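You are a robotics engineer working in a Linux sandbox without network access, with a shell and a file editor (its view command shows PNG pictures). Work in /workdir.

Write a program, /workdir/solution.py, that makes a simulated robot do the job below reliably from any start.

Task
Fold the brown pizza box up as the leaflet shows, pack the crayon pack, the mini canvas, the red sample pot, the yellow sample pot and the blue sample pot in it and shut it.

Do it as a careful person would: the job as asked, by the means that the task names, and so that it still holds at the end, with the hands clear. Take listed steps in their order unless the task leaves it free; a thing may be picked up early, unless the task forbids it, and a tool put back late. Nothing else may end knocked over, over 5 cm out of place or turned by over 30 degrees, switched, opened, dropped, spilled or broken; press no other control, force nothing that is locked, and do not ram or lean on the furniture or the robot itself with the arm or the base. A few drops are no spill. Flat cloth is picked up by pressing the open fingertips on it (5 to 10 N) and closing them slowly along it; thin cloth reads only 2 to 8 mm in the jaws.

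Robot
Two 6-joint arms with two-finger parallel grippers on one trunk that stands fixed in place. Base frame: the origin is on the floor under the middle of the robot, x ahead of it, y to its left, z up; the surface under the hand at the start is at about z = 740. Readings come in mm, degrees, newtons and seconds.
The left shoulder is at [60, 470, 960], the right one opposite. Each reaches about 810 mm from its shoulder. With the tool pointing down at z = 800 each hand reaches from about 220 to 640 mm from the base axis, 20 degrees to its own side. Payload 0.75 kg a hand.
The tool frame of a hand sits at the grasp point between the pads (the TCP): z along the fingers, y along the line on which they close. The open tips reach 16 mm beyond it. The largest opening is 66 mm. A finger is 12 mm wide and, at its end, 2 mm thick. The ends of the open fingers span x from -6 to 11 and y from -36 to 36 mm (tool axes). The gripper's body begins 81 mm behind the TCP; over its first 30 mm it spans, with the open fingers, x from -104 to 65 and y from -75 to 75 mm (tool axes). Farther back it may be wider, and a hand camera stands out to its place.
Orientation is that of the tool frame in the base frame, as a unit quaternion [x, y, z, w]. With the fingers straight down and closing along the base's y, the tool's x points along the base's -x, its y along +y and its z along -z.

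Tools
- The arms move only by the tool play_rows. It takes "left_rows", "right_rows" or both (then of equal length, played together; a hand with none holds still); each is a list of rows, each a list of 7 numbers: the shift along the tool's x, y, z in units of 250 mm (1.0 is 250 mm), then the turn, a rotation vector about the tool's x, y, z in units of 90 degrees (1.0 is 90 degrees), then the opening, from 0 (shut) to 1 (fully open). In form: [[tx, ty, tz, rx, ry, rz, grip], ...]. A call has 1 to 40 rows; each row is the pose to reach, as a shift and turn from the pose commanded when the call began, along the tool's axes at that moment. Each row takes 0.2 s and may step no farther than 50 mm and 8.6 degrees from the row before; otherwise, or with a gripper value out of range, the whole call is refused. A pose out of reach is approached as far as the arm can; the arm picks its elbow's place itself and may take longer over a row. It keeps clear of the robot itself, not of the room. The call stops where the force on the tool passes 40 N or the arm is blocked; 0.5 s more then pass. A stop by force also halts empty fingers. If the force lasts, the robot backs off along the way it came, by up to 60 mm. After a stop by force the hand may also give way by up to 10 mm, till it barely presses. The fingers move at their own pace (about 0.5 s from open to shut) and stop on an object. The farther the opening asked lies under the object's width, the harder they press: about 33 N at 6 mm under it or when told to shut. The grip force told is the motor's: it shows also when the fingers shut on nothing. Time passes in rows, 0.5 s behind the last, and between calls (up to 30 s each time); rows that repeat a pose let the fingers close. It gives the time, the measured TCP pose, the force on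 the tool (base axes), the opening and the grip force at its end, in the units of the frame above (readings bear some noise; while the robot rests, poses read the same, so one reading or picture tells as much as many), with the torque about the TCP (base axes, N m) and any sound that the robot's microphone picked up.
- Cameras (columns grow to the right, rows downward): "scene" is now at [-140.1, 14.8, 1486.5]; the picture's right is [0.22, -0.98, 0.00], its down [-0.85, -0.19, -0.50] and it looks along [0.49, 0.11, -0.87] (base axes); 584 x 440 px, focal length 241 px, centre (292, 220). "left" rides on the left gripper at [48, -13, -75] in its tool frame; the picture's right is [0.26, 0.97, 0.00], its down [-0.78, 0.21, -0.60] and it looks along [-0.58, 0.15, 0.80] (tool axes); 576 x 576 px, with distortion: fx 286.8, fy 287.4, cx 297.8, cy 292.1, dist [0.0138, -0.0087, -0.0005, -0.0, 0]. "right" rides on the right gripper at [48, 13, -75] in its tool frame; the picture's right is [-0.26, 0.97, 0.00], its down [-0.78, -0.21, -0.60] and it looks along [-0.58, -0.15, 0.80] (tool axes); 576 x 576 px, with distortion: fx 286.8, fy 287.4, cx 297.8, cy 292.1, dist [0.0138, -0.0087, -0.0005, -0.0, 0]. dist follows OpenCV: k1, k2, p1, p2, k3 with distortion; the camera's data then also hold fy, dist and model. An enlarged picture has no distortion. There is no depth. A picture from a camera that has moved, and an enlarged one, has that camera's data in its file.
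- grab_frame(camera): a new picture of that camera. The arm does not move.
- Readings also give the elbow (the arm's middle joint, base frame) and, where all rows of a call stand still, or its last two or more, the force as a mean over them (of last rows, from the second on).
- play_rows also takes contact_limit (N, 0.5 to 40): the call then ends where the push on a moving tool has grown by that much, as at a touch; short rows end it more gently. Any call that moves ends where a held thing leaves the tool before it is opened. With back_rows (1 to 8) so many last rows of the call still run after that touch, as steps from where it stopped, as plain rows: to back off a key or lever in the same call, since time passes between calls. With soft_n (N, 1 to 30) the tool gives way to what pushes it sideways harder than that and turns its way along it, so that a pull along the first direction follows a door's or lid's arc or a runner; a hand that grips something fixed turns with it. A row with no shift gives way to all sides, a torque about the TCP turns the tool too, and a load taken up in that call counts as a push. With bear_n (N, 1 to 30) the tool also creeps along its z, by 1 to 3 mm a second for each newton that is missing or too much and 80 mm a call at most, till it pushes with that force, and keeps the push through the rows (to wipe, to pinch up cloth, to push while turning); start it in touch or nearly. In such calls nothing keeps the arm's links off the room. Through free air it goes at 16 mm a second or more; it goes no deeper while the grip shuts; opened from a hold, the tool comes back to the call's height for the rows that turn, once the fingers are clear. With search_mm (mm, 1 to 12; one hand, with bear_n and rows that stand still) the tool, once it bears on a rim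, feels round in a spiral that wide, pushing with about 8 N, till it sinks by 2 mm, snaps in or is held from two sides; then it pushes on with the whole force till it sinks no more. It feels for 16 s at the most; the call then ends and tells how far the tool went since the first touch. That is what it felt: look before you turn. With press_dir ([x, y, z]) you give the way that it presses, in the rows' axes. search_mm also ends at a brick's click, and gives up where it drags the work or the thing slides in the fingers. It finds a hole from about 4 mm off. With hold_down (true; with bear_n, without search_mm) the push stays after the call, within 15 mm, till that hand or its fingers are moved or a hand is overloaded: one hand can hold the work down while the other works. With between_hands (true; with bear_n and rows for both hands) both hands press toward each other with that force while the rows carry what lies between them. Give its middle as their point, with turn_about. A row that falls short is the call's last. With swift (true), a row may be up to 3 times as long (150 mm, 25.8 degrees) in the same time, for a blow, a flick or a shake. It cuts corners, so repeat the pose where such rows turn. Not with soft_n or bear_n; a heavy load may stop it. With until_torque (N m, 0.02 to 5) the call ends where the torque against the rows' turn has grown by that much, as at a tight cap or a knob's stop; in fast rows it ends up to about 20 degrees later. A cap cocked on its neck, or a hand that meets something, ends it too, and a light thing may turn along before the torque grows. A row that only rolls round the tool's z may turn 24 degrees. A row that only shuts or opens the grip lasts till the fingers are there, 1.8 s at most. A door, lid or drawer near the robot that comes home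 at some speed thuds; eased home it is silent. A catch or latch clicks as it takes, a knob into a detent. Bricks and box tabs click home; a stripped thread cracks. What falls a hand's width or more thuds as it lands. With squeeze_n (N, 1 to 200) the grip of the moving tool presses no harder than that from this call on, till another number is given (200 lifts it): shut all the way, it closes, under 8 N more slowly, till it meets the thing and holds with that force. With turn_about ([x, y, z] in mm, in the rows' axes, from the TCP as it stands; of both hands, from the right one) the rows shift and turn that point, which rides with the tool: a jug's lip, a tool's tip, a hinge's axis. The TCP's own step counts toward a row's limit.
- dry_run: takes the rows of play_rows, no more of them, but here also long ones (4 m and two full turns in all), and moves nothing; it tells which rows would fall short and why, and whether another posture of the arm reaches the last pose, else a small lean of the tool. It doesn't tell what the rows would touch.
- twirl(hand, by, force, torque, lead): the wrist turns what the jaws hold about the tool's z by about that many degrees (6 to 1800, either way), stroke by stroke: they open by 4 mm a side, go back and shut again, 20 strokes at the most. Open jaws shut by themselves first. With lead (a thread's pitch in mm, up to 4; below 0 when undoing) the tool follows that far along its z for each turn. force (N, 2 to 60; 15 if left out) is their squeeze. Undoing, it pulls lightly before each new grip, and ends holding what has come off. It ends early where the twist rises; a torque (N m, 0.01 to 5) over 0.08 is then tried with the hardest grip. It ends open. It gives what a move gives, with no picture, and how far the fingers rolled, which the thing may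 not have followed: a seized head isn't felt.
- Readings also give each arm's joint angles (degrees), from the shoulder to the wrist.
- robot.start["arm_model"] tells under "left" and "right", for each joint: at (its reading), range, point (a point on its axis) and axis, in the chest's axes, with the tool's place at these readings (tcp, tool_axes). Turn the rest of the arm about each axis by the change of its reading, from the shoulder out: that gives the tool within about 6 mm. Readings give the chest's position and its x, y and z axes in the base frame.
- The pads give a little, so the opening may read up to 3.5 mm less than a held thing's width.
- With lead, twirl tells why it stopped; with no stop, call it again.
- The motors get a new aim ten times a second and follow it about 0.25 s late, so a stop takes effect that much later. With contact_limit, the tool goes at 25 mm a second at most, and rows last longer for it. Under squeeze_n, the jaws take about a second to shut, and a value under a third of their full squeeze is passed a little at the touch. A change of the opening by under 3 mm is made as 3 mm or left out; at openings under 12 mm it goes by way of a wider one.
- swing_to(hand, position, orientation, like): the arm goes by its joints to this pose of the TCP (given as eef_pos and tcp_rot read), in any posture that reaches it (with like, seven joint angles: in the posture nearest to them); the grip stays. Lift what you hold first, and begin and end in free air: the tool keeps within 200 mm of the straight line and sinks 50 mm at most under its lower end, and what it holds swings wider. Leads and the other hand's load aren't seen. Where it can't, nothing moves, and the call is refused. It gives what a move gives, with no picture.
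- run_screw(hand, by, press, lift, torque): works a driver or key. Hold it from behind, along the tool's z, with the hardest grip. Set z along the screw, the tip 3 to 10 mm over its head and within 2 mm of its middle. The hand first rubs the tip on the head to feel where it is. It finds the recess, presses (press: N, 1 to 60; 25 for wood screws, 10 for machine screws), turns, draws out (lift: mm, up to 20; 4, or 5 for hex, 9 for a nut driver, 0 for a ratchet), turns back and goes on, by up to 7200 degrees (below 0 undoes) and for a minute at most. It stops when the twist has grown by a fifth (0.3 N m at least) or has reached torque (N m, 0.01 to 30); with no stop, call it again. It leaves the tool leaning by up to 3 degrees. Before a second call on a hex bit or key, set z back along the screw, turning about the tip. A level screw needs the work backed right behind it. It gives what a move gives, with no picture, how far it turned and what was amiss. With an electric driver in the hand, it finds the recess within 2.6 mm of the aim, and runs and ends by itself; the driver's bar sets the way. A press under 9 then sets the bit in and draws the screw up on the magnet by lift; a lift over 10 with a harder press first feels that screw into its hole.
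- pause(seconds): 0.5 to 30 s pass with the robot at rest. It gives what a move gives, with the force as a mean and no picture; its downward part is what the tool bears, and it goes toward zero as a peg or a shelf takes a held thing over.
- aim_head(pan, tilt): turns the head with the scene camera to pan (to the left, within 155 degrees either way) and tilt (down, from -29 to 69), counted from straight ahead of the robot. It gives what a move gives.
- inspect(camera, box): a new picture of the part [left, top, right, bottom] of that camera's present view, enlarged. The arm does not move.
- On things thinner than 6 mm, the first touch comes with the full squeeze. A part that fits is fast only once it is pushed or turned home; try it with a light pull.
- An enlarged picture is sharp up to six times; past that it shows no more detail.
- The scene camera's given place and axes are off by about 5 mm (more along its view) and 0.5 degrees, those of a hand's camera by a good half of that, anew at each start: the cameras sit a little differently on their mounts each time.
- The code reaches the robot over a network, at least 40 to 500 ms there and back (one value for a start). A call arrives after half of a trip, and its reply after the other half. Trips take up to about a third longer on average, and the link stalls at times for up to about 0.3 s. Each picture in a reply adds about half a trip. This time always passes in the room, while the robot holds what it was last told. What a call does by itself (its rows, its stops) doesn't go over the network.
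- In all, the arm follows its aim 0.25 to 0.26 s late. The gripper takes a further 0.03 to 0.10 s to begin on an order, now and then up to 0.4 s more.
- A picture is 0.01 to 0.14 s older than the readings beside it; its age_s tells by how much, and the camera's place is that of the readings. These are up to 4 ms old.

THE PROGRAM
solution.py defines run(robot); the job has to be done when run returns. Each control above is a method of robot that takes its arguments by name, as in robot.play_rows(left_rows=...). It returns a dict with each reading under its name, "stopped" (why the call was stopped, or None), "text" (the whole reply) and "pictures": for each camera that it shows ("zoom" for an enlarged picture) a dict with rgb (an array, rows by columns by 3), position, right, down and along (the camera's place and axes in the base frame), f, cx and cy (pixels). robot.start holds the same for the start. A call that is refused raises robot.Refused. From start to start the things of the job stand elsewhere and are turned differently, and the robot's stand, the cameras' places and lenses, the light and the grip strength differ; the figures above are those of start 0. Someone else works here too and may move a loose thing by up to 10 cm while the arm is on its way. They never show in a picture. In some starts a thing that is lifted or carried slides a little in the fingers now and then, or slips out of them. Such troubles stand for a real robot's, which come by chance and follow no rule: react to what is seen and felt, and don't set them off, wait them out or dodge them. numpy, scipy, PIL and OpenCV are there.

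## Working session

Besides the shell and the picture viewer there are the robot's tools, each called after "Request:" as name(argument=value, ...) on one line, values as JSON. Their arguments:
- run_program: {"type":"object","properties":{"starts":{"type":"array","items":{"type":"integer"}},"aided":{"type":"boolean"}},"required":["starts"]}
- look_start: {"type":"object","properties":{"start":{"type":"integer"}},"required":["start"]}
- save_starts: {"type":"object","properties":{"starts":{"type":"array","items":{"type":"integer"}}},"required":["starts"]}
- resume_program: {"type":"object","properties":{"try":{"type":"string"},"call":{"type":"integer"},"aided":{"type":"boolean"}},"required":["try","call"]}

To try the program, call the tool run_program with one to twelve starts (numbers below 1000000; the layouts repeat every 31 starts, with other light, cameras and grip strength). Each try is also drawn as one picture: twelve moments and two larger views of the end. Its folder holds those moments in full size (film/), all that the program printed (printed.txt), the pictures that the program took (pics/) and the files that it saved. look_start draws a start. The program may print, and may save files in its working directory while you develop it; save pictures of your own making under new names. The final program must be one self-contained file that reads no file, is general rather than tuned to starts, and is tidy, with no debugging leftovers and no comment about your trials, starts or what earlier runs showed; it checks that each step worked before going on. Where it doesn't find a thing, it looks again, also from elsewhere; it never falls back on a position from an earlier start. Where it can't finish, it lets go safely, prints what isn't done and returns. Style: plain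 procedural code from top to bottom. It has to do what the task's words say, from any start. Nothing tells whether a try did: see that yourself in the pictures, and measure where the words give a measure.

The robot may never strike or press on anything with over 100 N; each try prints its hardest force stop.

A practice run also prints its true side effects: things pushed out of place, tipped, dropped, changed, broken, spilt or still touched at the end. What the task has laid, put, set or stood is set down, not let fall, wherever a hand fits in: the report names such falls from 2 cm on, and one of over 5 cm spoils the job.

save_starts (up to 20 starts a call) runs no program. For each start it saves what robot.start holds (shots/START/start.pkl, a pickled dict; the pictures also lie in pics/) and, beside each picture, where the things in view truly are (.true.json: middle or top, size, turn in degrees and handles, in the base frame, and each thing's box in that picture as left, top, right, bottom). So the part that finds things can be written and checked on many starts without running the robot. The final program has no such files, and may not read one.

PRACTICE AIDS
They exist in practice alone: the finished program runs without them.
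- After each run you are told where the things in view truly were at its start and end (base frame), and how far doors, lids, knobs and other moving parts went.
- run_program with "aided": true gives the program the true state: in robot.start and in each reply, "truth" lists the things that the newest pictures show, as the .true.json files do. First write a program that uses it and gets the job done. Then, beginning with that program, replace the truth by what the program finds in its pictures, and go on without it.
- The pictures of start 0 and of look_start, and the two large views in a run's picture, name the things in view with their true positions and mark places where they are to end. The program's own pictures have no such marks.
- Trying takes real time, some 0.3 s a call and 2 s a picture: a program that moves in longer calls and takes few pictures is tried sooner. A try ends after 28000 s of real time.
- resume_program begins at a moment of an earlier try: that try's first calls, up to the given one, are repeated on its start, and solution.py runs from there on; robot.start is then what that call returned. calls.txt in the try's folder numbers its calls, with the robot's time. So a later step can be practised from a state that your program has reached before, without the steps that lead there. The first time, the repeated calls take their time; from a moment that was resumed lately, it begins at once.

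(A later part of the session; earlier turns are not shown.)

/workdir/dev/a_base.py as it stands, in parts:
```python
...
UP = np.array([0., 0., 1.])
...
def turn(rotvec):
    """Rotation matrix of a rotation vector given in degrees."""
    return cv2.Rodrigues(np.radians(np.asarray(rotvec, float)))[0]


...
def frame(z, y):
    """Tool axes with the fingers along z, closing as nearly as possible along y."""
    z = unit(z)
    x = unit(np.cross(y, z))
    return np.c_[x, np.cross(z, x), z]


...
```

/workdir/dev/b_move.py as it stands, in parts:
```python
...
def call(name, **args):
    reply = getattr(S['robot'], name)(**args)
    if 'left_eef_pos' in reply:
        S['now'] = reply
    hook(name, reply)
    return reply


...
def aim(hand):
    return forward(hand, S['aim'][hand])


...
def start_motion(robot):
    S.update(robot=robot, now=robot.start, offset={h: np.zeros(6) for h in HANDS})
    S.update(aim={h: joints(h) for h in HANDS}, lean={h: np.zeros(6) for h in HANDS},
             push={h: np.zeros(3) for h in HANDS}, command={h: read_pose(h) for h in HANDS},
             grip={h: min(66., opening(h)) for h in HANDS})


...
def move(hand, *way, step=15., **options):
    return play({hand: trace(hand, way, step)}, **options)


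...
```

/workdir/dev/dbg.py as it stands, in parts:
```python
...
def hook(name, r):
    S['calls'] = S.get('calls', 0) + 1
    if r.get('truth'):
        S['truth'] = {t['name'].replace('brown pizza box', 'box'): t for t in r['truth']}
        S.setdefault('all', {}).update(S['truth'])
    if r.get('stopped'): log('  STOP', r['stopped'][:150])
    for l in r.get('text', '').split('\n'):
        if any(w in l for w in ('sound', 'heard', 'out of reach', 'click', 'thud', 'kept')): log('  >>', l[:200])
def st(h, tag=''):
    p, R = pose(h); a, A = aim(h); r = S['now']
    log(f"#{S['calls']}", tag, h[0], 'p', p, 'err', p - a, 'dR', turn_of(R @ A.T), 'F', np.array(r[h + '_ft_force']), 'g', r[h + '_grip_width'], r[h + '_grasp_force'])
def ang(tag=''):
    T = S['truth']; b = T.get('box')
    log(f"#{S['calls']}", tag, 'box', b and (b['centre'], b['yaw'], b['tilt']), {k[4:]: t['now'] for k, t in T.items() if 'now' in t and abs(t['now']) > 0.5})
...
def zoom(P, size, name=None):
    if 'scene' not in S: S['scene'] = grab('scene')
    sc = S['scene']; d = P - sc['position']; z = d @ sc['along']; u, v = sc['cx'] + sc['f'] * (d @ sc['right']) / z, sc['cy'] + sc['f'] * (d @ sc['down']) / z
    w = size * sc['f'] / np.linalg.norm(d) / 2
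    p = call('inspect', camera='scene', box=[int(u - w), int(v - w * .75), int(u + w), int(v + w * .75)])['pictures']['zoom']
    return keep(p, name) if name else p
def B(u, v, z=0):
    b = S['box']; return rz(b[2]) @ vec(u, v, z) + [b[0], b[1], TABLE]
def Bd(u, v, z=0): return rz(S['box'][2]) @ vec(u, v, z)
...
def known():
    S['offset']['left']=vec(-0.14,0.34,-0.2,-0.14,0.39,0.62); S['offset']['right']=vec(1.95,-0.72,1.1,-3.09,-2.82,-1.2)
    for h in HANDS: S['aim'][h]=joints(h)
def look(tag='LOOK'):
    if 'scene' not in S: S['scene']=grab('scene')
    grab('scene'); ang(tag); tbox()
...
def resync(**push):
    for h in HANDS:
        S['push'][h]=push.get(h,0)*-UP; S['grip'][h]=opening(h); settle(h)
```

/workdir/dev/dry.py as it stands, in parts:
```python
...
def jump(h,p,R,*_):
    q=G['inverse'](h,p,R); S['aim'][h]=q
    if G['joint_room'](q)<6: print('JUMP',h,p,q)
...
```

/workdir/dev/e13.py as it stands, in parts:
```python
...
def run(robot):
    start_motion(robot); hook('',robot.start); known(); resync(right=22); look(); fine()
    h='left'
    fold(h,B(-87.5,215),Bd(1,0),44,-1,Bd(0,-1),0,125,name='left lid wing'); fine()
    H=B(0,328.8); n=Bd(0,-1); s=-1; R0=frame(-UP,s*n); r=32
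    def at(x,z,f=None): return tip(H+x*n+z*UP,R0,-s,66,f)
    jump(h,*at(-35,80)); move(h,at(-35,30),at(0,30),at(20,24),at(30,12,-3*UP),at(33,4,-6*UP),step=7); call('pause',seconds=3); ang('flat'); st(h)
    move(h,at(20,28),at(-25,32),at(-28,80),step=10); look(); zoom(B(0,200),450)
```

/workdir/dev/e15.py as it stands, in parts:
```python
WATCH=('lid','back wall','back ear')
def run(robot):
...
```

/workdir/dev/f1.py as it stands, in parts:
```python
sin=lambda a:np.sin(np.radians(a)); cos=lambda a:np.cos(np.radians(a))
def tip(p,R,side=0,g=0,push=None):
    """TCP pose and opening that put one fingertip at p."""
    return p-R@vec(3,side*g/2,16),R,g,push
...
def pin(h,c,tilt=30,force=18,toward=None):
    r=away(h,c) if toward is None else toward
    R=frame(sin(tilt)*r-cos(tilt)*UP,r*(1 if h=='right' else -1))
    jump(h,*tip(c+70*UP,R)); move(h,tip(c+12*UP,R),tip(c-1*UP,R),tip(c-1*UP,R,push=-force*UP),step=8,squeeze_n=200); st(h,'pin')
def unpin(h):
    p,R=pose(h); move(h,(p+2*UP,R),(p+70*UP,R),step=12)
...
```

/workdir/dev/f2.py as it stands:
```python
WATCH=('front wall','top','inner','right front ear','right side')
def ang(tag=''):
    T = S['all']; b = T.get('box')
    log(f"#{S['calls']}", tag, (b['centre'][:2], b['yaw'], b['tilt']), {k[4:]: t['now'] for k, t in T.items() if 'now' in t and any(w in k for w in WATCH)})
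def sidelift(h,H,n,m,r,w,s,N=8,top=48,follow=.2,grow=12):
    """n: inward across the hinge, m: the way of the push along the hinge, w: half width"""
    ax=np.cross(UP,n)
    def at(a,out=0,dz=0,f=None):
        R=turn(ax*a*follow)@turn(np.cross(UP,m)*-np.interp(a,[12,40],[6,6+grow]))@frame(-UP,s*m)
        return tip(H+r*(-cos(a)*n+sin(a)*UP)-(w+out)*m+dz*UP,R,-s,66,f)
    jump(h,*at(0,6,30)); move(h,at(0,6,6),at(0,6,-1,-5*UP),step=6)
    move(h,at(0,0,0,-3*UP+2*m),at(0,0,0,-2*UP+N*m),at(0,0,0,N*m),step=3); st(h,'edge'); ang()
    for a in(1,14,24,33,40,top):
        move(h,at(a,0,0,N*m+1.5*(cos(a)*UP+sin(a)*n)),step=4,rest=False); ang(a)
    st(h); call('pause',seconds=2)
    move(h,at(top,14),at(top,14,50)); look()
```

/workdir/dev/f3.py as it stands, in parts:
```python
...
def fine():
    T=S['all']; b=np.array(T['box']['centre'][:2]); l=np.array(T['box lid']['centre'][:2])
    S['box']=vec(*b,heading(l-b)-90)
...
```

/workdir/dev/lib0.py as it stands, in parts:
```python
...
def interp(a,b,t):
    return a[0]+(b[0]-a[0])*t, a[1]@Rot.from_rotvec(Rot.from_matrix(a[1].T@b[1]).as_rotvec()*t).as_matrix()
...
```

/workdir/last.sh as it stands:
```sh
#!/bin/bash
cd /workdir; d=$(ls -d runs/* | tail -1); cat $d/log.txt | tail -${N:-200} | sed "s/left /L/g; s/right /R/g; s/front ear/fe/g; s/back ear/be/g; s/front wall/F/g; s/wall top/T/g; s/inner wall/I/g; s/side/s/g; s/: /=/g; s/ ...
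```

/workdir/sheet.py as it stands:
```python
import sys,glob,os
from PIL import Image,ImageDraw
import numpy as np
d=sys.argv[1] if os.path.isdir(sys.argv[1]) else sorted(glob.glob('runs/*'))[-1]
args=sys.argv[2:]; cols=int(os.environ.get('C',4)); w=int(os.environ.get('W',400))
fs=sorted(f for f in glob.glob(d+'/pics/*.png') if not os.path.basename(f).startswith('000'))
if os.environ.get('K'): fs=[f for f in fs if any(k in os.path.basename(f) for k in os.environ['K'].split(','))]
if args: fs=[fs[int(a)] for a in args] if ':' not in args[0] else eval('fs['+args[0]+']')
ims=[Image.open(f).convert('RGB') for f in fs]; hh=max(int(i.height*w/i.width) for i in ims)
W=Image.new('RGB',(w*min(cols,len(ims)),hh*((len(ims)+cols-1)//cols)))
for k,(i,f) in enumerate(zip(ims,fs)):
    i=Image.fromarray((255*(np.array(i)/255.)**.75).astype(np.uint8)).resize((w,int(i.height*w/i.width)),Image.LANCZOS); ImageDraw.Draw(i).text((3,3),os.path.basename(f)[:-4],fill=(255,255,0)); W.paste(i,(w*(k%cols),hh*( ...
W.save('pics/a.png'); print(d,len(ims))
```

```bash
cd /workdir; K=zoom C=2 W=560 ./last.sh | sed 's/lid wing/w/g; s/back wall/B/; s/lid flap/fl/' | cut -c1-200
```

```text
#5 LOOK ([360, -29.0], -12, 0) {B=-0.1, fl=99.7, lid=0.2, Rbe=88.9, Lbe=87.4, Rw=63.5, Lw=68.9}
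#8 pin r p [ 341.5 -125.9 805.9] err [-0.7 0.3 -1.1] dR [ 0.2 -0.2 -0.1] F [-0.3 0.3 12.3] g 0.0 24.2
#9 LOOK ([359, -31.0], -12, 0) {B=-0.4, fl=99.6, lid=0.2, Rbe=88.9, Lbe=87.3, Rw=63.5, Lw=68.9}
#12 grip ([359, -31.0], -12, 0) {B=-0.3, fl=90.2, lid=0.2, Rbe=88.9, Lbe=87.3, Rw=63.5, Lw=68.9}
#12 l p [431.6 288.6 779.9] err [ 1.1 2. -0.1] dR [-0.1 0.1 -0.1] F [0.9 0.7 0.3] g 0.9 32.7
#14 up ([359, -32.0], -12, 0) {B=21.5, fl=79.3, lid=20, Rbe=88.9, Lbe=87.3, Rw=63.5, Lw=68.9}
#14 l p [415.3 218.5 915.8] err [-0.1 2.1 0.8] dR [ 0.2 -0.2 0.2] F [ 3. -2.3 -0.4] g 0.9 32.8
#15 let go ([359, -32.0], -12, 0) {B=2.2, fl=82, lid=3.1, Rbe=88.9, Lbe=87.3, Rw=63.4, Lw=68.7}
#17 LOOK ([359, -32.0], -12, 0) {B=2.2, fl=82, lid=3.1, Rbe=88.9, Lbe=87.3, Rw=63.4, Lw=68.7}
#20 under ([357, -39.0], -12, 0) {B=2.2, fl=82.2, lid=3.4, Rbe=88.8, Lbe=87.3, Rw=63.3, Lw=68.7}
#21 15 ([354, -55.0], -12, 0) {B=7.9, fl=82.8, lid=7.9, Rbe=88.8, Lbe=87.3, Rw=63.3, Lw=68.7}
#22 30 ([352, -61.0], -12, 5) {B=9.9, fl=82.8, lid=9.5, Rbe=88.8, Lbe=87.3, Rw=63.3, Lw=68.7}
#23 50 ([350, -87.0], -11, 12) {B=11.3, fl=82.8, lid=10.8, Rbe=88.8, Lbe=87.3, Rw=63.3, Lw=68.7}
#24 70 ([345, -134.0], -10, 18) {B=11.5, fl=82.8, lid=11, Rbe=88.8, Lbe=87.3, Rw=63.3, Lw=68.7}
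#25 86 ([340, -176.0], -9, 16) {B=16.4, fl=82.8, lid=15.2, Rbe=88.8, Lbe=87.3, Rw=63.3, Lw=68.7}
 >> heard=thud, thud
#26 15 ([328, -222.0], -9, 11) {B=20.8, fl=82.9, lid=19.7, Rbe=88.6, Lbe=87, Rw=63.3, Lw=68.7}
#27 30 ([319, -251.0], -10, 7) {B=21.8, fl=82.9, lid=26, Rbe=88.3, Lbe=86.7, Rw=63.3, Lw=68.7}
#30 pin r p [ 340.8 -137.1 755.6] err [1.6 2.3 3.5] dR [ 0.5 -0.1 -0.2] F [-1. -3. 6.4] g 0.0 23.9
#31 45 ([313, -294.0], -10, 2) {B=2.2, fl=82.9, lid=0.1, Rbe=88.3, Lbe=86.6, Rw=63.2, Lw=68.6}
#31 l p [360.7 -35.2 918.2] err [-0.6 -0.8 1.1] dR [-0. 0.2 -0.1] F [-0.4 -0.1 -0.7] g 0.0 25.7
#32 60 ([313, -293.0], -10, 2) {B=2.2, fl=82.9, lid=0.1, Rbe=88.3, Lbe=86.6, Rw=63.2, Lw=68.6}
#32 l p [355.9 -62. 888.4] err [ 0.2 -1.7 1.9] dR [-0.1 -0.2 -0.1] F [ 0.5 -1.3 -1.1] g 0.0 26.3
#34 70 ([313, -293.0], -10, 2) {B=2.2, fl=82.9, lid=0.1, Rbe=88.3, Lbe=86.6, Rw=63.2, Lw=68.6}
#34 l p [352.5 -73.2 863.6] err [-0.5 -0.3 0.8] dR [-0.1 0.1 -0.1] F [-2.1 1.8 0.6] g 0.0 25.6
#35 75 ([313, -293.0], -10, 2) {B=2.2, fl=82.9, lid=0, Rbe=88.3, Lbe=86.6, Rw=63.2, Lw=68.6}
#35 l p [353.3 -77. 849. ] err [ 1.3 0.7 -1.3] dR [-0.1 0.2 0.2] F [-1. 0.5 -0.6] g 0.0 25.7
#37 80 ([313, -293.0], -10, 2) {B=2.2, fl=82.9, lid=0, Rbe=88.3, Lbe=86.6, Rw=63.2, Lw=68.6}
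#37 l p [351.5 -81.6 837.7] err [ 0.2 -0.3 0.3] dR [-0.1 0.1 0.1] F [ 0. 0.2 -1.2] g 0.0 26.3
#38 85 ([313, -293.0], -10, 2) {B=2.2, fl=82.9, lid=0, Rbe=88.3, Lbe=86.6, Rw=63.2, Lw=68.6}
#38 l p [349.5 -86.2 825.1] err [-1.3 -3. 1.2] dR [-0.2 0.1 -0.1] F [ 2.1 -2.3 -0.5] g 0.0 25.7
#39 90 ([313, -293.0], -10, 2) {B=2.2, fl=82.9, lid=0, Rbe=88.3, Lbe=86.6, Rw=63.2, Lw=68.6}
#39 l p [349.7 -85.5 810.2] err [-0.9 -1.4 -0.3] dR [-0.2 -0. 0.2] F [-0.3 1.9 -0.1] g 0.0 25.6
#40 press ([313, -293.0], -10, 2) {B=2.2, fl=82.9, lid=0, Rbe=88.3, Lbe=86.6, Rw=63.2, Lw=68.6}
#40 l p [347.2 -80.2 790.1] err [ -3.4 3.8 -18.4] dR [ 1.7 0.8 -0.2] F [ 2.6 -3.6 0.5] g 0.0 26.4
#43 LOOK ([313, -294.0], -10, 0) {B=2.2, fl=82.9, lid=1.9, Rbe=88.3, Lbe=86.6, Rw=63.2, Lw=68.6}
#45 LOOK ([313, -294.0], -10, 0) {B=2.2, fl=82.9, lid=1.9, Rbe=88.3, Lbe=86.6, Rw=63.2, Lw=68.6}
runs/051_start1 5
493 938.7 s inspect
```

View /workdir/pics/a.png

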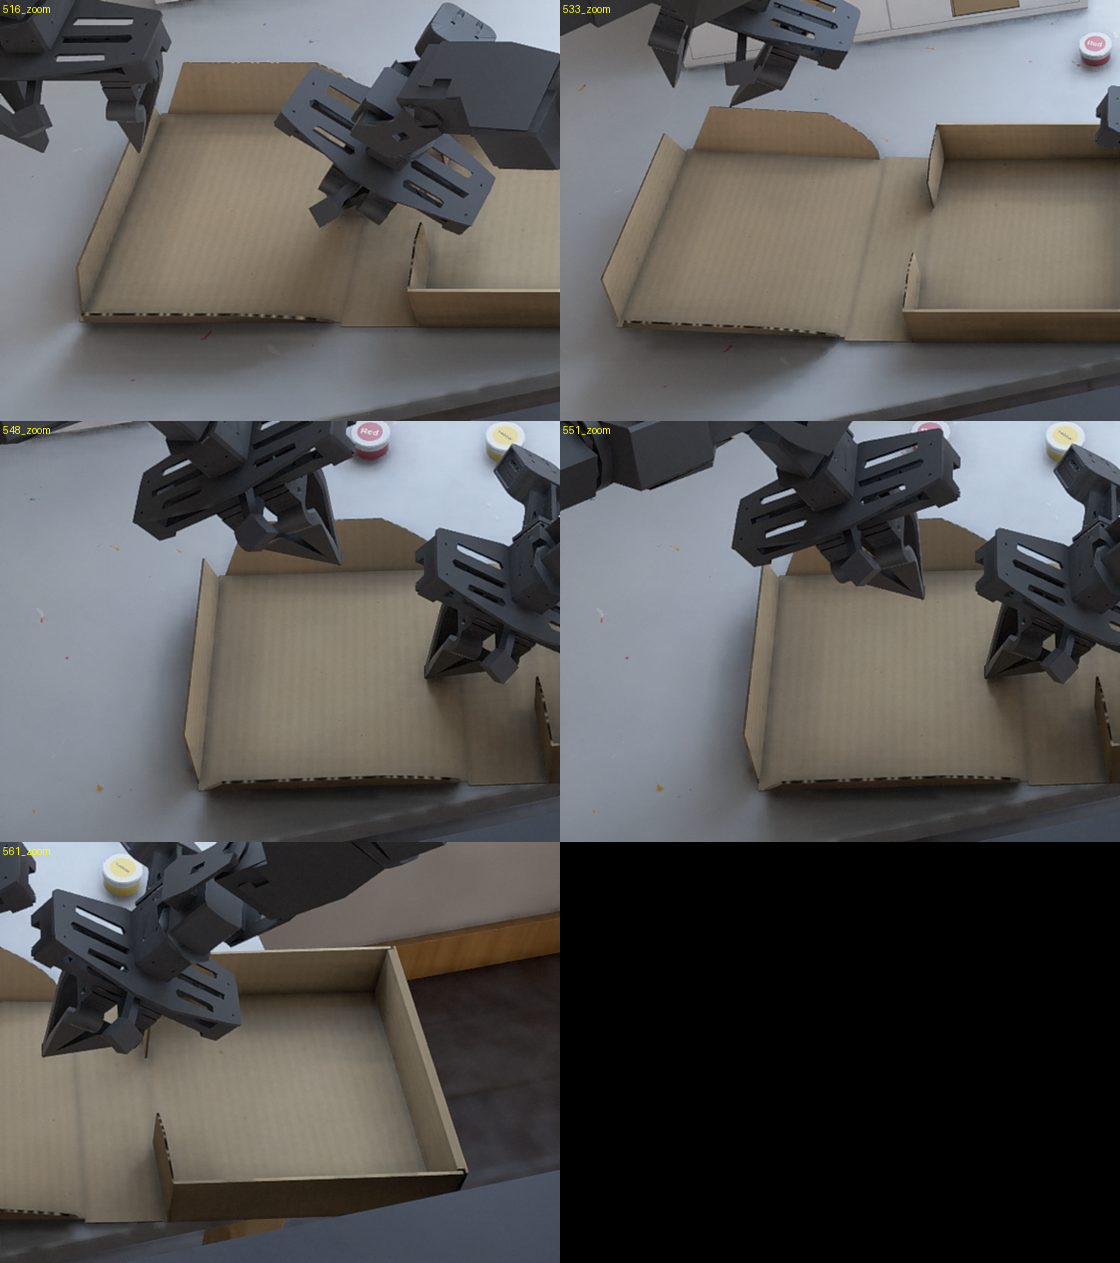

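```bash
cd /workdir && cat > dev/e15.py <<'E'
WATCH=('lid','back wall','back ear')
def run(robot):
    start_motion(robot); hook('',robot.start); known(); resync(right=22); look(); fine()
    unpin('right'); look(); fine(); h='right'; R=frame(-UP,Bd(0,1))
    jump(h,*tip(B(0,-92.2,110),R,0,40)); move(h,tip(B(0,-92.2,70),R,0,40),tip(B(0,-92.2,26),R,0,40)); move(h,tip(B(0,-92.2,26),R,0,0),squeeze_n=200); move(h,tip(B(0,-92.2,26),R,0,0,-10*UP)); st(h); look()
    h='left'; H=B(0,94.6); n=Bd(0,-1); ax=np.cross(UP,n); m=Bd(1,0)
    R0=turn(ax*-28)@turn(np.cross(UP,m)*-15)@frame(-UP,-m)
    def held(a,g,up=0): 
        Q=turn(ax*a); return tip(H+Q@(-170*n-93*m+15*UP-up*R0[:,2]),Q@R0,0,g)
    jump(h,*held(0,50,80)); move(h,held(0,50,50),held(0,50)); move(h,held(0,0)); ang('grip'); st(h)
    move(h,*[held(a,0) for a in(10,20,30,40,50,58)]); call('pause',seconds=2); ang('up'); st(h)
    move(h,held(58,50)); ang('let go'); move(h,held(58,50,50)); look(); zoom(B(0,150,50),500)
    R0=frame(-UP,-m)
    def at(x,z,t): return tip(H+x*n+z*UP,turn(ax*-t)@R0)
    jump(h,*at(-290,160,48)); move(h,at(-280,25,48),at(-205,25,48)); ang('under')
    for a in (20,35,50,70,86):
        move(h,at(-205*cos(a)-5*sin(a),205*sin(a)-5*cos(a),48)); ang(a)
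    def lid(a,t,f=None): return at(150*sin(a)-5*cos(a),53+150*cos(a)+5*sin(a),t)[:3]+(f,)
    for a in (15,):
        move(h,lid(a,45)); ang(a)
    p,R=aim('right'); move('right',(p,R,40)); move('right',(p+60*UP,R,40),(p+60*UP-60*Bd(0,1),R,0)); pin('right',B(0,-101),force=3,tilt=35,toward=Bd(0,1))
    for a in (30,45,60,70,75,80,85,90):
        move(h,lid(a,np.interp(a,[30,80],[45,25]))); ang(a); st(h)
        if a in(60,75): zoom(B(0,0,50),400)
    move(h,lid(90,25,-8*UP)); ang('press'); st(h)
    move(h,at(150,120,25)); unpin('right'); look(); call('pause',seconds=20); look(); zoom(B(0,0,50),400)
E
./mk.sh dev/a_base.py dev/b_move.py dev/dbg.py dev/f1.py dev/f2.py dev/f3.py dev/e15.py; python3 dev/dry.py 360 -29 -12
```

```text
dry ok
```

Request:
resume_program(try="runs/050_start1", call=448, aided=true)

```text
start 1: the program ran to its end; ended at 944 s after 51 calls; force stops 1, the hardest at 41 N; side effects: none; picture: runs/052_start1/film.png
truly, at the start (base frame, mm): brown pizza box middle [380.0, 59.0, 741.0], turned -8.0 degrees; crayon pack middle [418.0, -220.0, 748.0], turned -6.0 degrees; brown pizza box inside top [380.0, 60.0, 742.0], turned -8.0 degrees; mini canvas middle [317.0, -277.0, 748.0], turned -21.0 degrees; red sample pot middle [566.0, -125.0, 749.0], turned -114.0 degrees; yellow sample pot middle [537.0, -236.0, 749.0], turned -144.0 degrees; blue sample pot middle [608.0, -263.0, 749.0], turned -45.0 degrees; brown pizza box front wall middle [362.0, -61.0, 741.0], turned to -0.0 degrees (shut 90.0, open 0.0); brown pizza box left side middle [264.0, 76.0, 741.0], turned to -0.0 degrees (shut 90.0, open 0.0); brown pizza box wall top middle [358.0, -89.0, 741.0], turned to -0.0 degrees (shut 90.0, open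 0.0); brown pizza box left front ear middle [246.0, -44.0, 741.0], turned to -0.0 degrees (shut 90.0, open 0.0); brown pizza box right side middle [495.0, 42.0, 741.0], turned to 0.0 degrees (shut 90.0, open 0.0); brown pizza box inner wall middle [354.0, -116.0, 741.0], turned to -0.0 degrees (shut 90.0, open 0.0); brown pizza box back wall middle [397.0, 178.0, 741.0], turned to -0.0 degrees (shut 90.0, open 0.0); brown pizza box right front ear middle [477.0, -78.0, 741.0], turned to -0.0 degrees (shut 90.0, open 0.0); brown pizza box left back ear middle [282.0, 195.0, 741.0], turned to 0.0 degrees (shut 90.0, open 0.0)
truly, at the end (base frame, mm): brown pizza box middle [373.0, 1.0, 741.0], turned -12.0 degrees; crayon pack middle [418.0, -220.0, 748.0], turned -6.0 degrees; brown pizza box inside top [373.0, 2.0, 742.0], turned -12.0 degrees; mini canvas middle [317.0, -277.0, 748.0], turned -21.0 degrees; red sample pot middle [566.0, -125.0, 749.0], turned -114.0 degrees; yellow sample pot middle [537.0, -236.0, 749.0], turned -144.0 degrees; brown pizza box wall top middle [355.0, -90.0, 793.0], turned to 90.9 degrees (shut 90.0, open 0.0); brown pizza box front wall middle [354.0, -92.0, 767.0], turned to 89.5 degrees (shut 90.0, open 0.0); brown pizza box inner wall middle [355.0, -87.0, 767.0], turned to 88.3 degrees (shut 90.0, open 0.0); brown pizza box left front ear middle [294.0, -77.0, 767.0], turned to 89.6 degrees (shut 90.0, open 0.0); brown pizza box left side middle [284.0, 19.0, 767.0], turned to 89.4 degrees (shut 90.0, open 0.0); brown pizza box right side middle [463.0, -18.0, 767.0], turned to 89.4 degrees (shut 90.0, open 0.0); brown pizza box left back ear middle [330.0, 105.0, 767.0], turned to 87.2 degrees (shut 90.0, open 0.0); brown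 pizza box right back ear middle [454.0, 79.0, 767.0], turned to 88.8 degrees (shut 90.0, open 0.0); brown pizza box back wall middle [397.0, 119.0, 744.0], turned to 5.6 degrees (shut 90.0, open 0.0); brown pizza box lid middle [421.0, 233.0, 752.0], turned to -2.0 degrees (shut 90.0, open 0.0)
truly, parts that move: brown pizza box front wall turns from 90 (shut) to 0 (open) degrees: -0 at the start, -0 to 89.5 on the way, 89.5 at the end; brown pizza box left side turns from 90 (shut) to 0 (open) degrees: -0 at the start, -0 to 89.4 on the way, 89.4 at the end; brown pizza box wall top turns from 90 (shut) to 0 (open) degrees: -0 at the start, -0 to 92 on the way, 90.9 at the end; brown pizza box left front ear turns from 90 (shut) to 0 (open) degrees: -0 at the start, -0 to 89.6 on the way, 89.6 at the end; brown pizza box right side turns from 90 (shut) to 0 (open) degrees: 0 at the start, 0 to 89.4 on the way, 89.4 at the end; brown pizza box inner wall turns from 90 (shut) to 0 (open) degrees: -0 at the start, -0 to 88.3 on the way, 88.3 at the end; brown pizza box back wall turns from 90 (shut) to 0 (open) degrees: -0 at the start, -0.1 to 49.5 on the way, 5.6 at the end; brown pizza box right front ear turns from 90 (shut) to 0 (open) degrees: -0 at the start, -0 to -0 on the way, -0 at the end
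```

```bash
cd /workdir; K=zoom C=2 W=560 ./last.sh 1: | sed 's/lid wing/w/g; s/back wall/B/; s/lid flap/fl/' | cut -c1-200
```

```text
#5 LOOK ([360, -29.0], -12, 0) {B=-0.1, fl=99.7, lid=0.2, Rbe=88.9, Lbe=87.4, Rw=63.5, Lw=68.9}
#7 LOOK ([359, -29.0], -12, 0) {B=-0, fl=99.7, lid=0, Rbe=88.9, Lbe=87.4, Rw=63.5, Lw=68.9}
#11 r p [ 341.8 -118.8 782.6] err [-0.3 0.9 0.6] dR [ 0. -0. 0.] F [2.1 2.8 9.8] g 5.3 33.2
#12 LOOK ([360, -27.0], -12, 0) {B=-0, fl=99.6, lid=0, Rbe=88.8, Lbe=87.3, Rw=63.5, Lw=68.9}
#15 grip ([359, -27.0], -12, 0) {B=-0.1, fl=99.6, lid=0, Rbe=88.8, Lbe=87.3, Rw=63.5, Lw=73.2}
#15 l p [322.5 260.2 769.8] err [ 0.4 -1.5 2.6] dR [-0. -1. -1.] F [ 1.2 -0.2 3.5] g 1.9 33.0
#17 up ([359, -27.0], -12, 1) {B=49.5, fl=99.6, lid=7, Rbe=88.8, Lbe=87.2, Rw=63.5, Lw=75.4}
#17 l p [300.2 157.8 907.8] err [0.5 1.5 0.8] dR [ 0.6 0.7 -1.6] F [-0.2 1.8 -0.8] g 1.6 33.2
#18 let go ([359, -27.0], -12, 0) {B=3.4, fl=99.4, lid=-4, Rbe=88.8, Lbe=87.2, Rw=63.4, Lw=68.9}
#20 LOOK ([359, -27.0], -12, 0) {B=3.4, fl=99.4, lid=-4, Rbe=88.8, Lbe=87.2, Rw=63.4, Lw=68.9}
#23 under ([359, -27.0], -12, 0) {B=2.3, fl=140.1, lid=-3, Rbe=88.8, Lbe=87.2, Rw=63.4, Lw=68.9}
#24 20 ([359, -27.0], -12, 0) {B=6.7, fl=100.1, lid=-1.6, Rbe=88.8, Lbe=87.2, Rw=63.4, Lw=68.8}
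#25 35 ([359, -27.0], -12, 0) {B=6.7, fl=99.8, lid=-1.6, Rbe=88.8, Lbe=87.2, Rw=63.4, Lw=68.8}
#26 50 ([359, -27.0], -12, 0) {B=6.7, fl=99.8, lid=-1.6, Rbe=88.8, Lbe=87.2, Rw=63.4, Lw=68.8}
#27 70 ([359, -27.0], -12, 0) {B=6.7, fl=99.8, lid=-1.6, Rbe=88.8, Lbe=87.2, Rw=63.4, Lw=68.8}
#28 86 ([359, -27.0], -12, 0) {B=6.7, fl=99.8, lid=-1.6, Rbe=88.8, Lbe=87.2, Rw=63.4, Lw=68.8}
#29 15 ([359, -27.0], -12, 0) {B=6.7, fl=99.8, lid=-1.6, Rbe=88.8, Lbe=87.2, Rw=63.4, Lw=68.8}
 STOP stopped in row 10 (Rhand)=the force on the tool passed its limit at 41 N (the readings are from after the stop); the commanded pose is now the m
#35 pin r p [ 351. -121.9 796. ] err [0. 1. 0.5] dR [ 0.2 -0.3 0.1] F [-0.2 1.2 -0.8] g 0.0 0.1
#36 30 ([373, 1.0], -12, 0) {B=5.6, fl=99.6, lid=-2, Rbe=88.8, Lbe=87.2, Rw=63.4, Lw=68.8}
#36 l p [366.7 9.4 935.8] err [-1.1 -0.1 1.3] dR [-0.3 -0.2 -0.1] F [ 1. -1.7 0.5] g 0.0 25.7
#37 45 ([373, 1.0], -12, 0) {B=5.6, fl=99.6, lid=-2, Rbe=88.8, Lbe=87.2, Rw=63.4, Lw=68.8}
#37 l p [361.4 -22.2 915.1] err [0.5 0.4 2. ] dR [-0.3 0. 0.1] F [ 1.1 -0.3 -0.2] g 0.0 25.7
#38 60 ([373, 1.0], -12, 0) {B=5.6, fl=99.6, lid=-2, Rbe=88.8, Lbe=87.2, Rw=63.4, Lw=68.8}
#38 l p [354. -47.4 885.6] err [-1.6 0.7 1.5] dR [-0.2 -0.1 0. ] F [ 0.1 1.1 -0.6] g 0.0 25.6
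#40 70 ([373, 1.0], -12, 0) {B=5.6, fl=99.6, lid=-2, Rbe=88.8, Lbe=87.2, Rw=63.4, Lw=68.8}
#40 l p [351.8 -60.7 863.4] err [-1.1 -0.2 1.9] dR [-0.2 0. 0.1] F [-2. 1.1 -0.8] g 0.0 25.7
#41 75 ([373, 1.0], -12, 0) {B=5.6, fl=99.6, lid=-2, Rbe=88.8, Lbe=87.2, Rw=63.4, Lw=68.8}
#41 l p [352.1 -66.1 855. ] err [ 0.2 -0.9 5.5] dR [-0.4 -0.1 0. ] F [-3. 4.4 -0.3] g 0.0 25.9
#43 80 ([373, 1.0], -12, 0) {B=5.6, fl=99.6, lid=-2, Rbe=88.8, Lbe=87.2, Rw=63.4, Lw=68.8}
#43 l p [350. -69.7 839.3] err [-1.1 -0.9 2.1] dR [-0.2 -0.1 0.1] F [ 2.1 -2.5 -0.2] g 0.0 26.2
#44 85 ([373, 1.0], -12, 0) {B=5.6, fl=99.6, lid=-2, Rbe=88.8, Lbe=87.2, Rw=63.4, Lw=68.8}
#44 l p [350.3 -71.9 829.8] err [-0.4 -1. 5.5] dR [-0.6 -0. -0. ] F [-3.4 5.2 -1.3] g 0.0 25.7
#45 90 ([373, 1.0], -12, 0) {B=5.6, fl=99.6, lid=-2, Rbe=88.8, Lbe=87.2, Rw=63.4, Lw=68.8}
#45 l p [350. -72. 811.5] err [-0.4 -0.1 0.3] dR [-0.3 -0.1 0. ] F [-1.2 0.9 -0.6] g 0.0 26.4
#46 press ([373, 1.0], -12, 0) {B=5.6, fl=99.6, lid=-2, Rbe=88.8, Lbe=87.2, Rw=63.4, Lw=68.8}
#46 l p [349.1 -69.7 805.6] err [-1.3 2.2 -5.6] dR [ 0.5 0.2 -0.1] F [-1.9 2.4 1.2] g 0.0 25.8
#49 LOOK ([373, 1.0], -12, 0) {B=5.6, fl=99.6, lid=-2, Rbe=88.8, Lbe=87.2, Rw=63.4, Lw=68.8}
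#51 LOOK ([373, 1.0], -12, 0) {B=5.6, fl=99.6, lid=-2, Rbe=88.8, Lbe=87.2, Rw=63.4, Lw=68.8}
runs/052_start1 4
499 944.0 s inspect
```

View /workdir/pics/a.png

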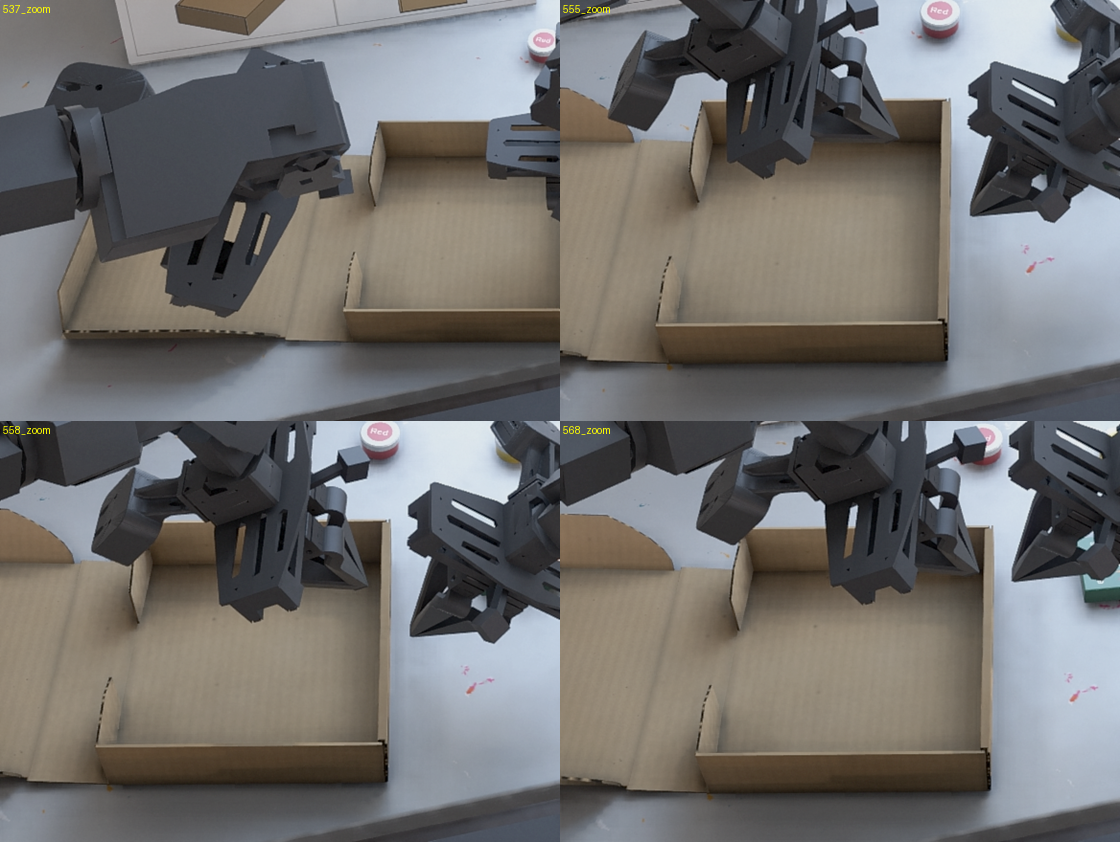

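```bash
cd /workdir; ls; ls dev runs | head -120; cat mk.sh last.sh; cat dev/a_base.py
```

```text
dev
last.sh
mk.sh
pics
runs
sheet.py
shots
solution.py
start0
stats.py
dev:
a_base.py
b_move.py
cal.pkl
dbg.py
dims.py
dry.py
e1.py
e10.py
e11.py
e12.py
e13.py
e14.py
e15.py
e2.py
e3.py
e4.py
e5.py
e6.py
e7.py
e8.py
e9.py
f1.py
f2.py
f3.py
flat.py
kin.py
lib0.py
poses.npy
rect.py
t1.py
t2.py
t3.py
t4.py
t5.py
t6.py
t7.py
t8.py

runs:
002_start1
004_start0
005_start0
006_start1
006_start10
007_start1
008_start16
009_start1
010_start1
011_start1
012_start1
013_start1
014_start1
015_start1
016_start1
017_start1
018_start1
019_start1
020_start1
021_start1
022_start1
023_start1
024_start1
025_start1
026_start1
027_start1
028_start1
029_start1
030_start1
031_start1
032_start1
033_start1
034_start1
035_start1
036_start1
037_start1
038_start1
039_start1
040_start1
041_start1
042_start1
043_start1
044_start1
045_start1
046_start1
047_start1
048_start1
049_start1
050_start1
051_start1
052_start1
#!/bin/bash
cd /workdir; cat "$@" > solution.py; python3 -c "import ast;ast.parse(open('/workdir/solution.py').read())"
#!/bin/bash
cd /workdir; d=$(ls -d runs/* | tail -1); cat $d/log.txt | tail -${N:-200} | sed "s/left /L/g; s/right /R/g; s/front ear/fe/g; s/back ear/be/g; s/front wall/F/g; s/wall top/T/g; s/inner wall/I/g; s/side/s/g; s/: /=/g; s/'//g; s/\.0,/,/g; s/  */ /g"; tail -3 $d/printed.txt | cut -c1-300; python3 sheet.py $d "$@" 2>/dev/null; tail -1 $d/calls.txt
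import re
import time
import cv2
import numpy as np
from scipy.spatial.transform import Rotation

HANDS = ('left', 'right')
SIDE = {'left': -1, 'right': 1}
TABLE = 740.0
UP = np.array([0., 0., 1.])
DOWN = np.diag([-1., 1., -1.])
S = {}


class GiveUp(Exception):
    """A step cannot be done."""


# ---------------------------------------------------------------- geometry

def vec(*a):
    return np.array(a, float)


def unit(v):
    v = np.asarray(v, float)
    return v / np.linalg.norm(v)


def turn(rotvec):
    """Rotation matrix of a rotation vector given in degrees."""
    return cv2.Rodrigues(np.radians(np.asarray(rotvec, float)))[0]


def turn_of(R):
    return np.degrees(Rotation.from_matrix(R).as_rotvec())


def rx(a):
    c, s = np.cos(np.radians(a)), np.sin(np.radians(a))
    return np.array([[1, 0, 0], [0, c, -s], [0, s, c]])


def ry(a):
    c, s = np.cos(np.radians(a)), np.sin(np.radians(a))
    return np.array([[c, 0, s], [0, 1, 0], [-s, 0, c]])


def rz(a):
    c, s = np.cos(np.radians(a)), np.sin(np.radians(a))
    return np.array([[c, -s, 0], [s, c, 0], [0, 0, 1]])


def heading(v):
    return np.degrees(np.arctan2(v[1], v[0]))


def wrap(a):
    return (a + 180) % 360 - 180


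def frame(z, y):
    """Tool axes with the fingers along z, closing as nearly as possible along y."""
    z = unit(z)
    x = unit(np.cross(y, z))
    return np.c_[x, np.cross(z, x), z]


# ---------------------------------------------------------------- arm model

LIMITS = np.array([[-175, 175], [-104, 70], [2, 178], [-175, 175], [-105, 126], [-175, 175]], float)
FLANGE = np.array([[0, 0, 1], [0, 1, 0], [-1, 0, 0.]])
STIFFNESS = vec(2.6, 3.5, 5.5, 1.3, 2.4, 1.0)
UPPER_ARM, FOREARM, HAND = vec(60, 0, 300), 300., 200.


def shoulder(hand):
    return vec(60, -470 * SIDE[hand], 960)


def chain(hand, q):
    """A point and the axis of each joint, and the TCP's place and axes."""
    s, sh = SIDE[hand], shoulder(hand)
    R1 = rz(s * q[0])
    R2 = R1 @ ry(q[1])
    R3 = R2 @ ry(q[2] - 90)
    R4 = R3 @ rx(s * q[3])
    R5 = R4 @ ry(q[4])
    R6 = R5 @ rx(s * q[5])
    elbow = sh + R2 @ UPPER_ARM
    wrist = elbow + R3[:, 0] * FOREARM
    axes = np.array([s * UP, R1[:, 1], R1[:, 1], s * R3[:, 0], R4[:, 1], s * R5[:, 0]])
    return np.array([sh, sh, elbow, wrist, wrist, wrist]), axes, wrist + HAND * R6[:, 0], R6 @ FLANGE


def forward(hand, q):
    return chain(hand, q)[2:]


def inverse(hand, p, R, flip=False):
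    """Joint angles (elbow up) for a TCP pose, or None beyond the arm's length."""
    s = SIDE[hand]
    d = p - HAND * R[:, 2] - shoulder(hand)
    r, a = np.hypot(d[0], d[1]), np.linalg.norm(UPPER_ARM)
    far = np.hypot(r, d[2])
    c = (a * a + far * far - FOREARM ** 2) / (2 * a * far)
    if abs(c) > 1:
        return None
    rise = np.arctan2(d[2], r) + np.arccos(c)
    q1 = np.degrees(np.arctan2(UPPER_ARM[2], UPPER_ARM[0]) - rise)
    pitch = -np.degrees(np.arctan2(d[2] - a * np.sin(rise), r - a * np.cos(rise)))
    M = (rz(heading(d)) @ ry(pitch)).T @ R @ FLANGE.T
    f = -1 if flip else 1
    return vec(s * heading(d), q1, pitch - q1 + 90,
               s * np.degrees(np.arctan2(f * M[1, 0], -f * M[2, 0])),
               f * np.degrees(np.arccos(np.clip(M[0, 0], -1, 1))),
               s * np.degrees(np.arctan2(f * M[0, 1], f * M[0, 2])))


def joint_room(q):
    return -99. if q is None else min((q - LIMITS[:, 0]).min(), (LIMITS[:, 1] - q).min())


def friction_band(hand, q):
    """Middle and half width of the lead that the command needs over each joint to move it."""
    points, axes, p, R = chain(hand, q)
    lever = -np.cross(p - 120 * R[:, 2] - points, UP)
    lever = (lever * axes).sum(1) / 300
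    middle = vec(0, -0.13 - 0.90 * lever[1], -0.2 * lever[2], -2.4 * lever[3], -0.07 - 1.2 * lever[4], 0)
    return middle, vec(0.18, 0.62 + 0.34 * abs(lever[1]), 0.42, 0.2, 0.27, 0.2)
```

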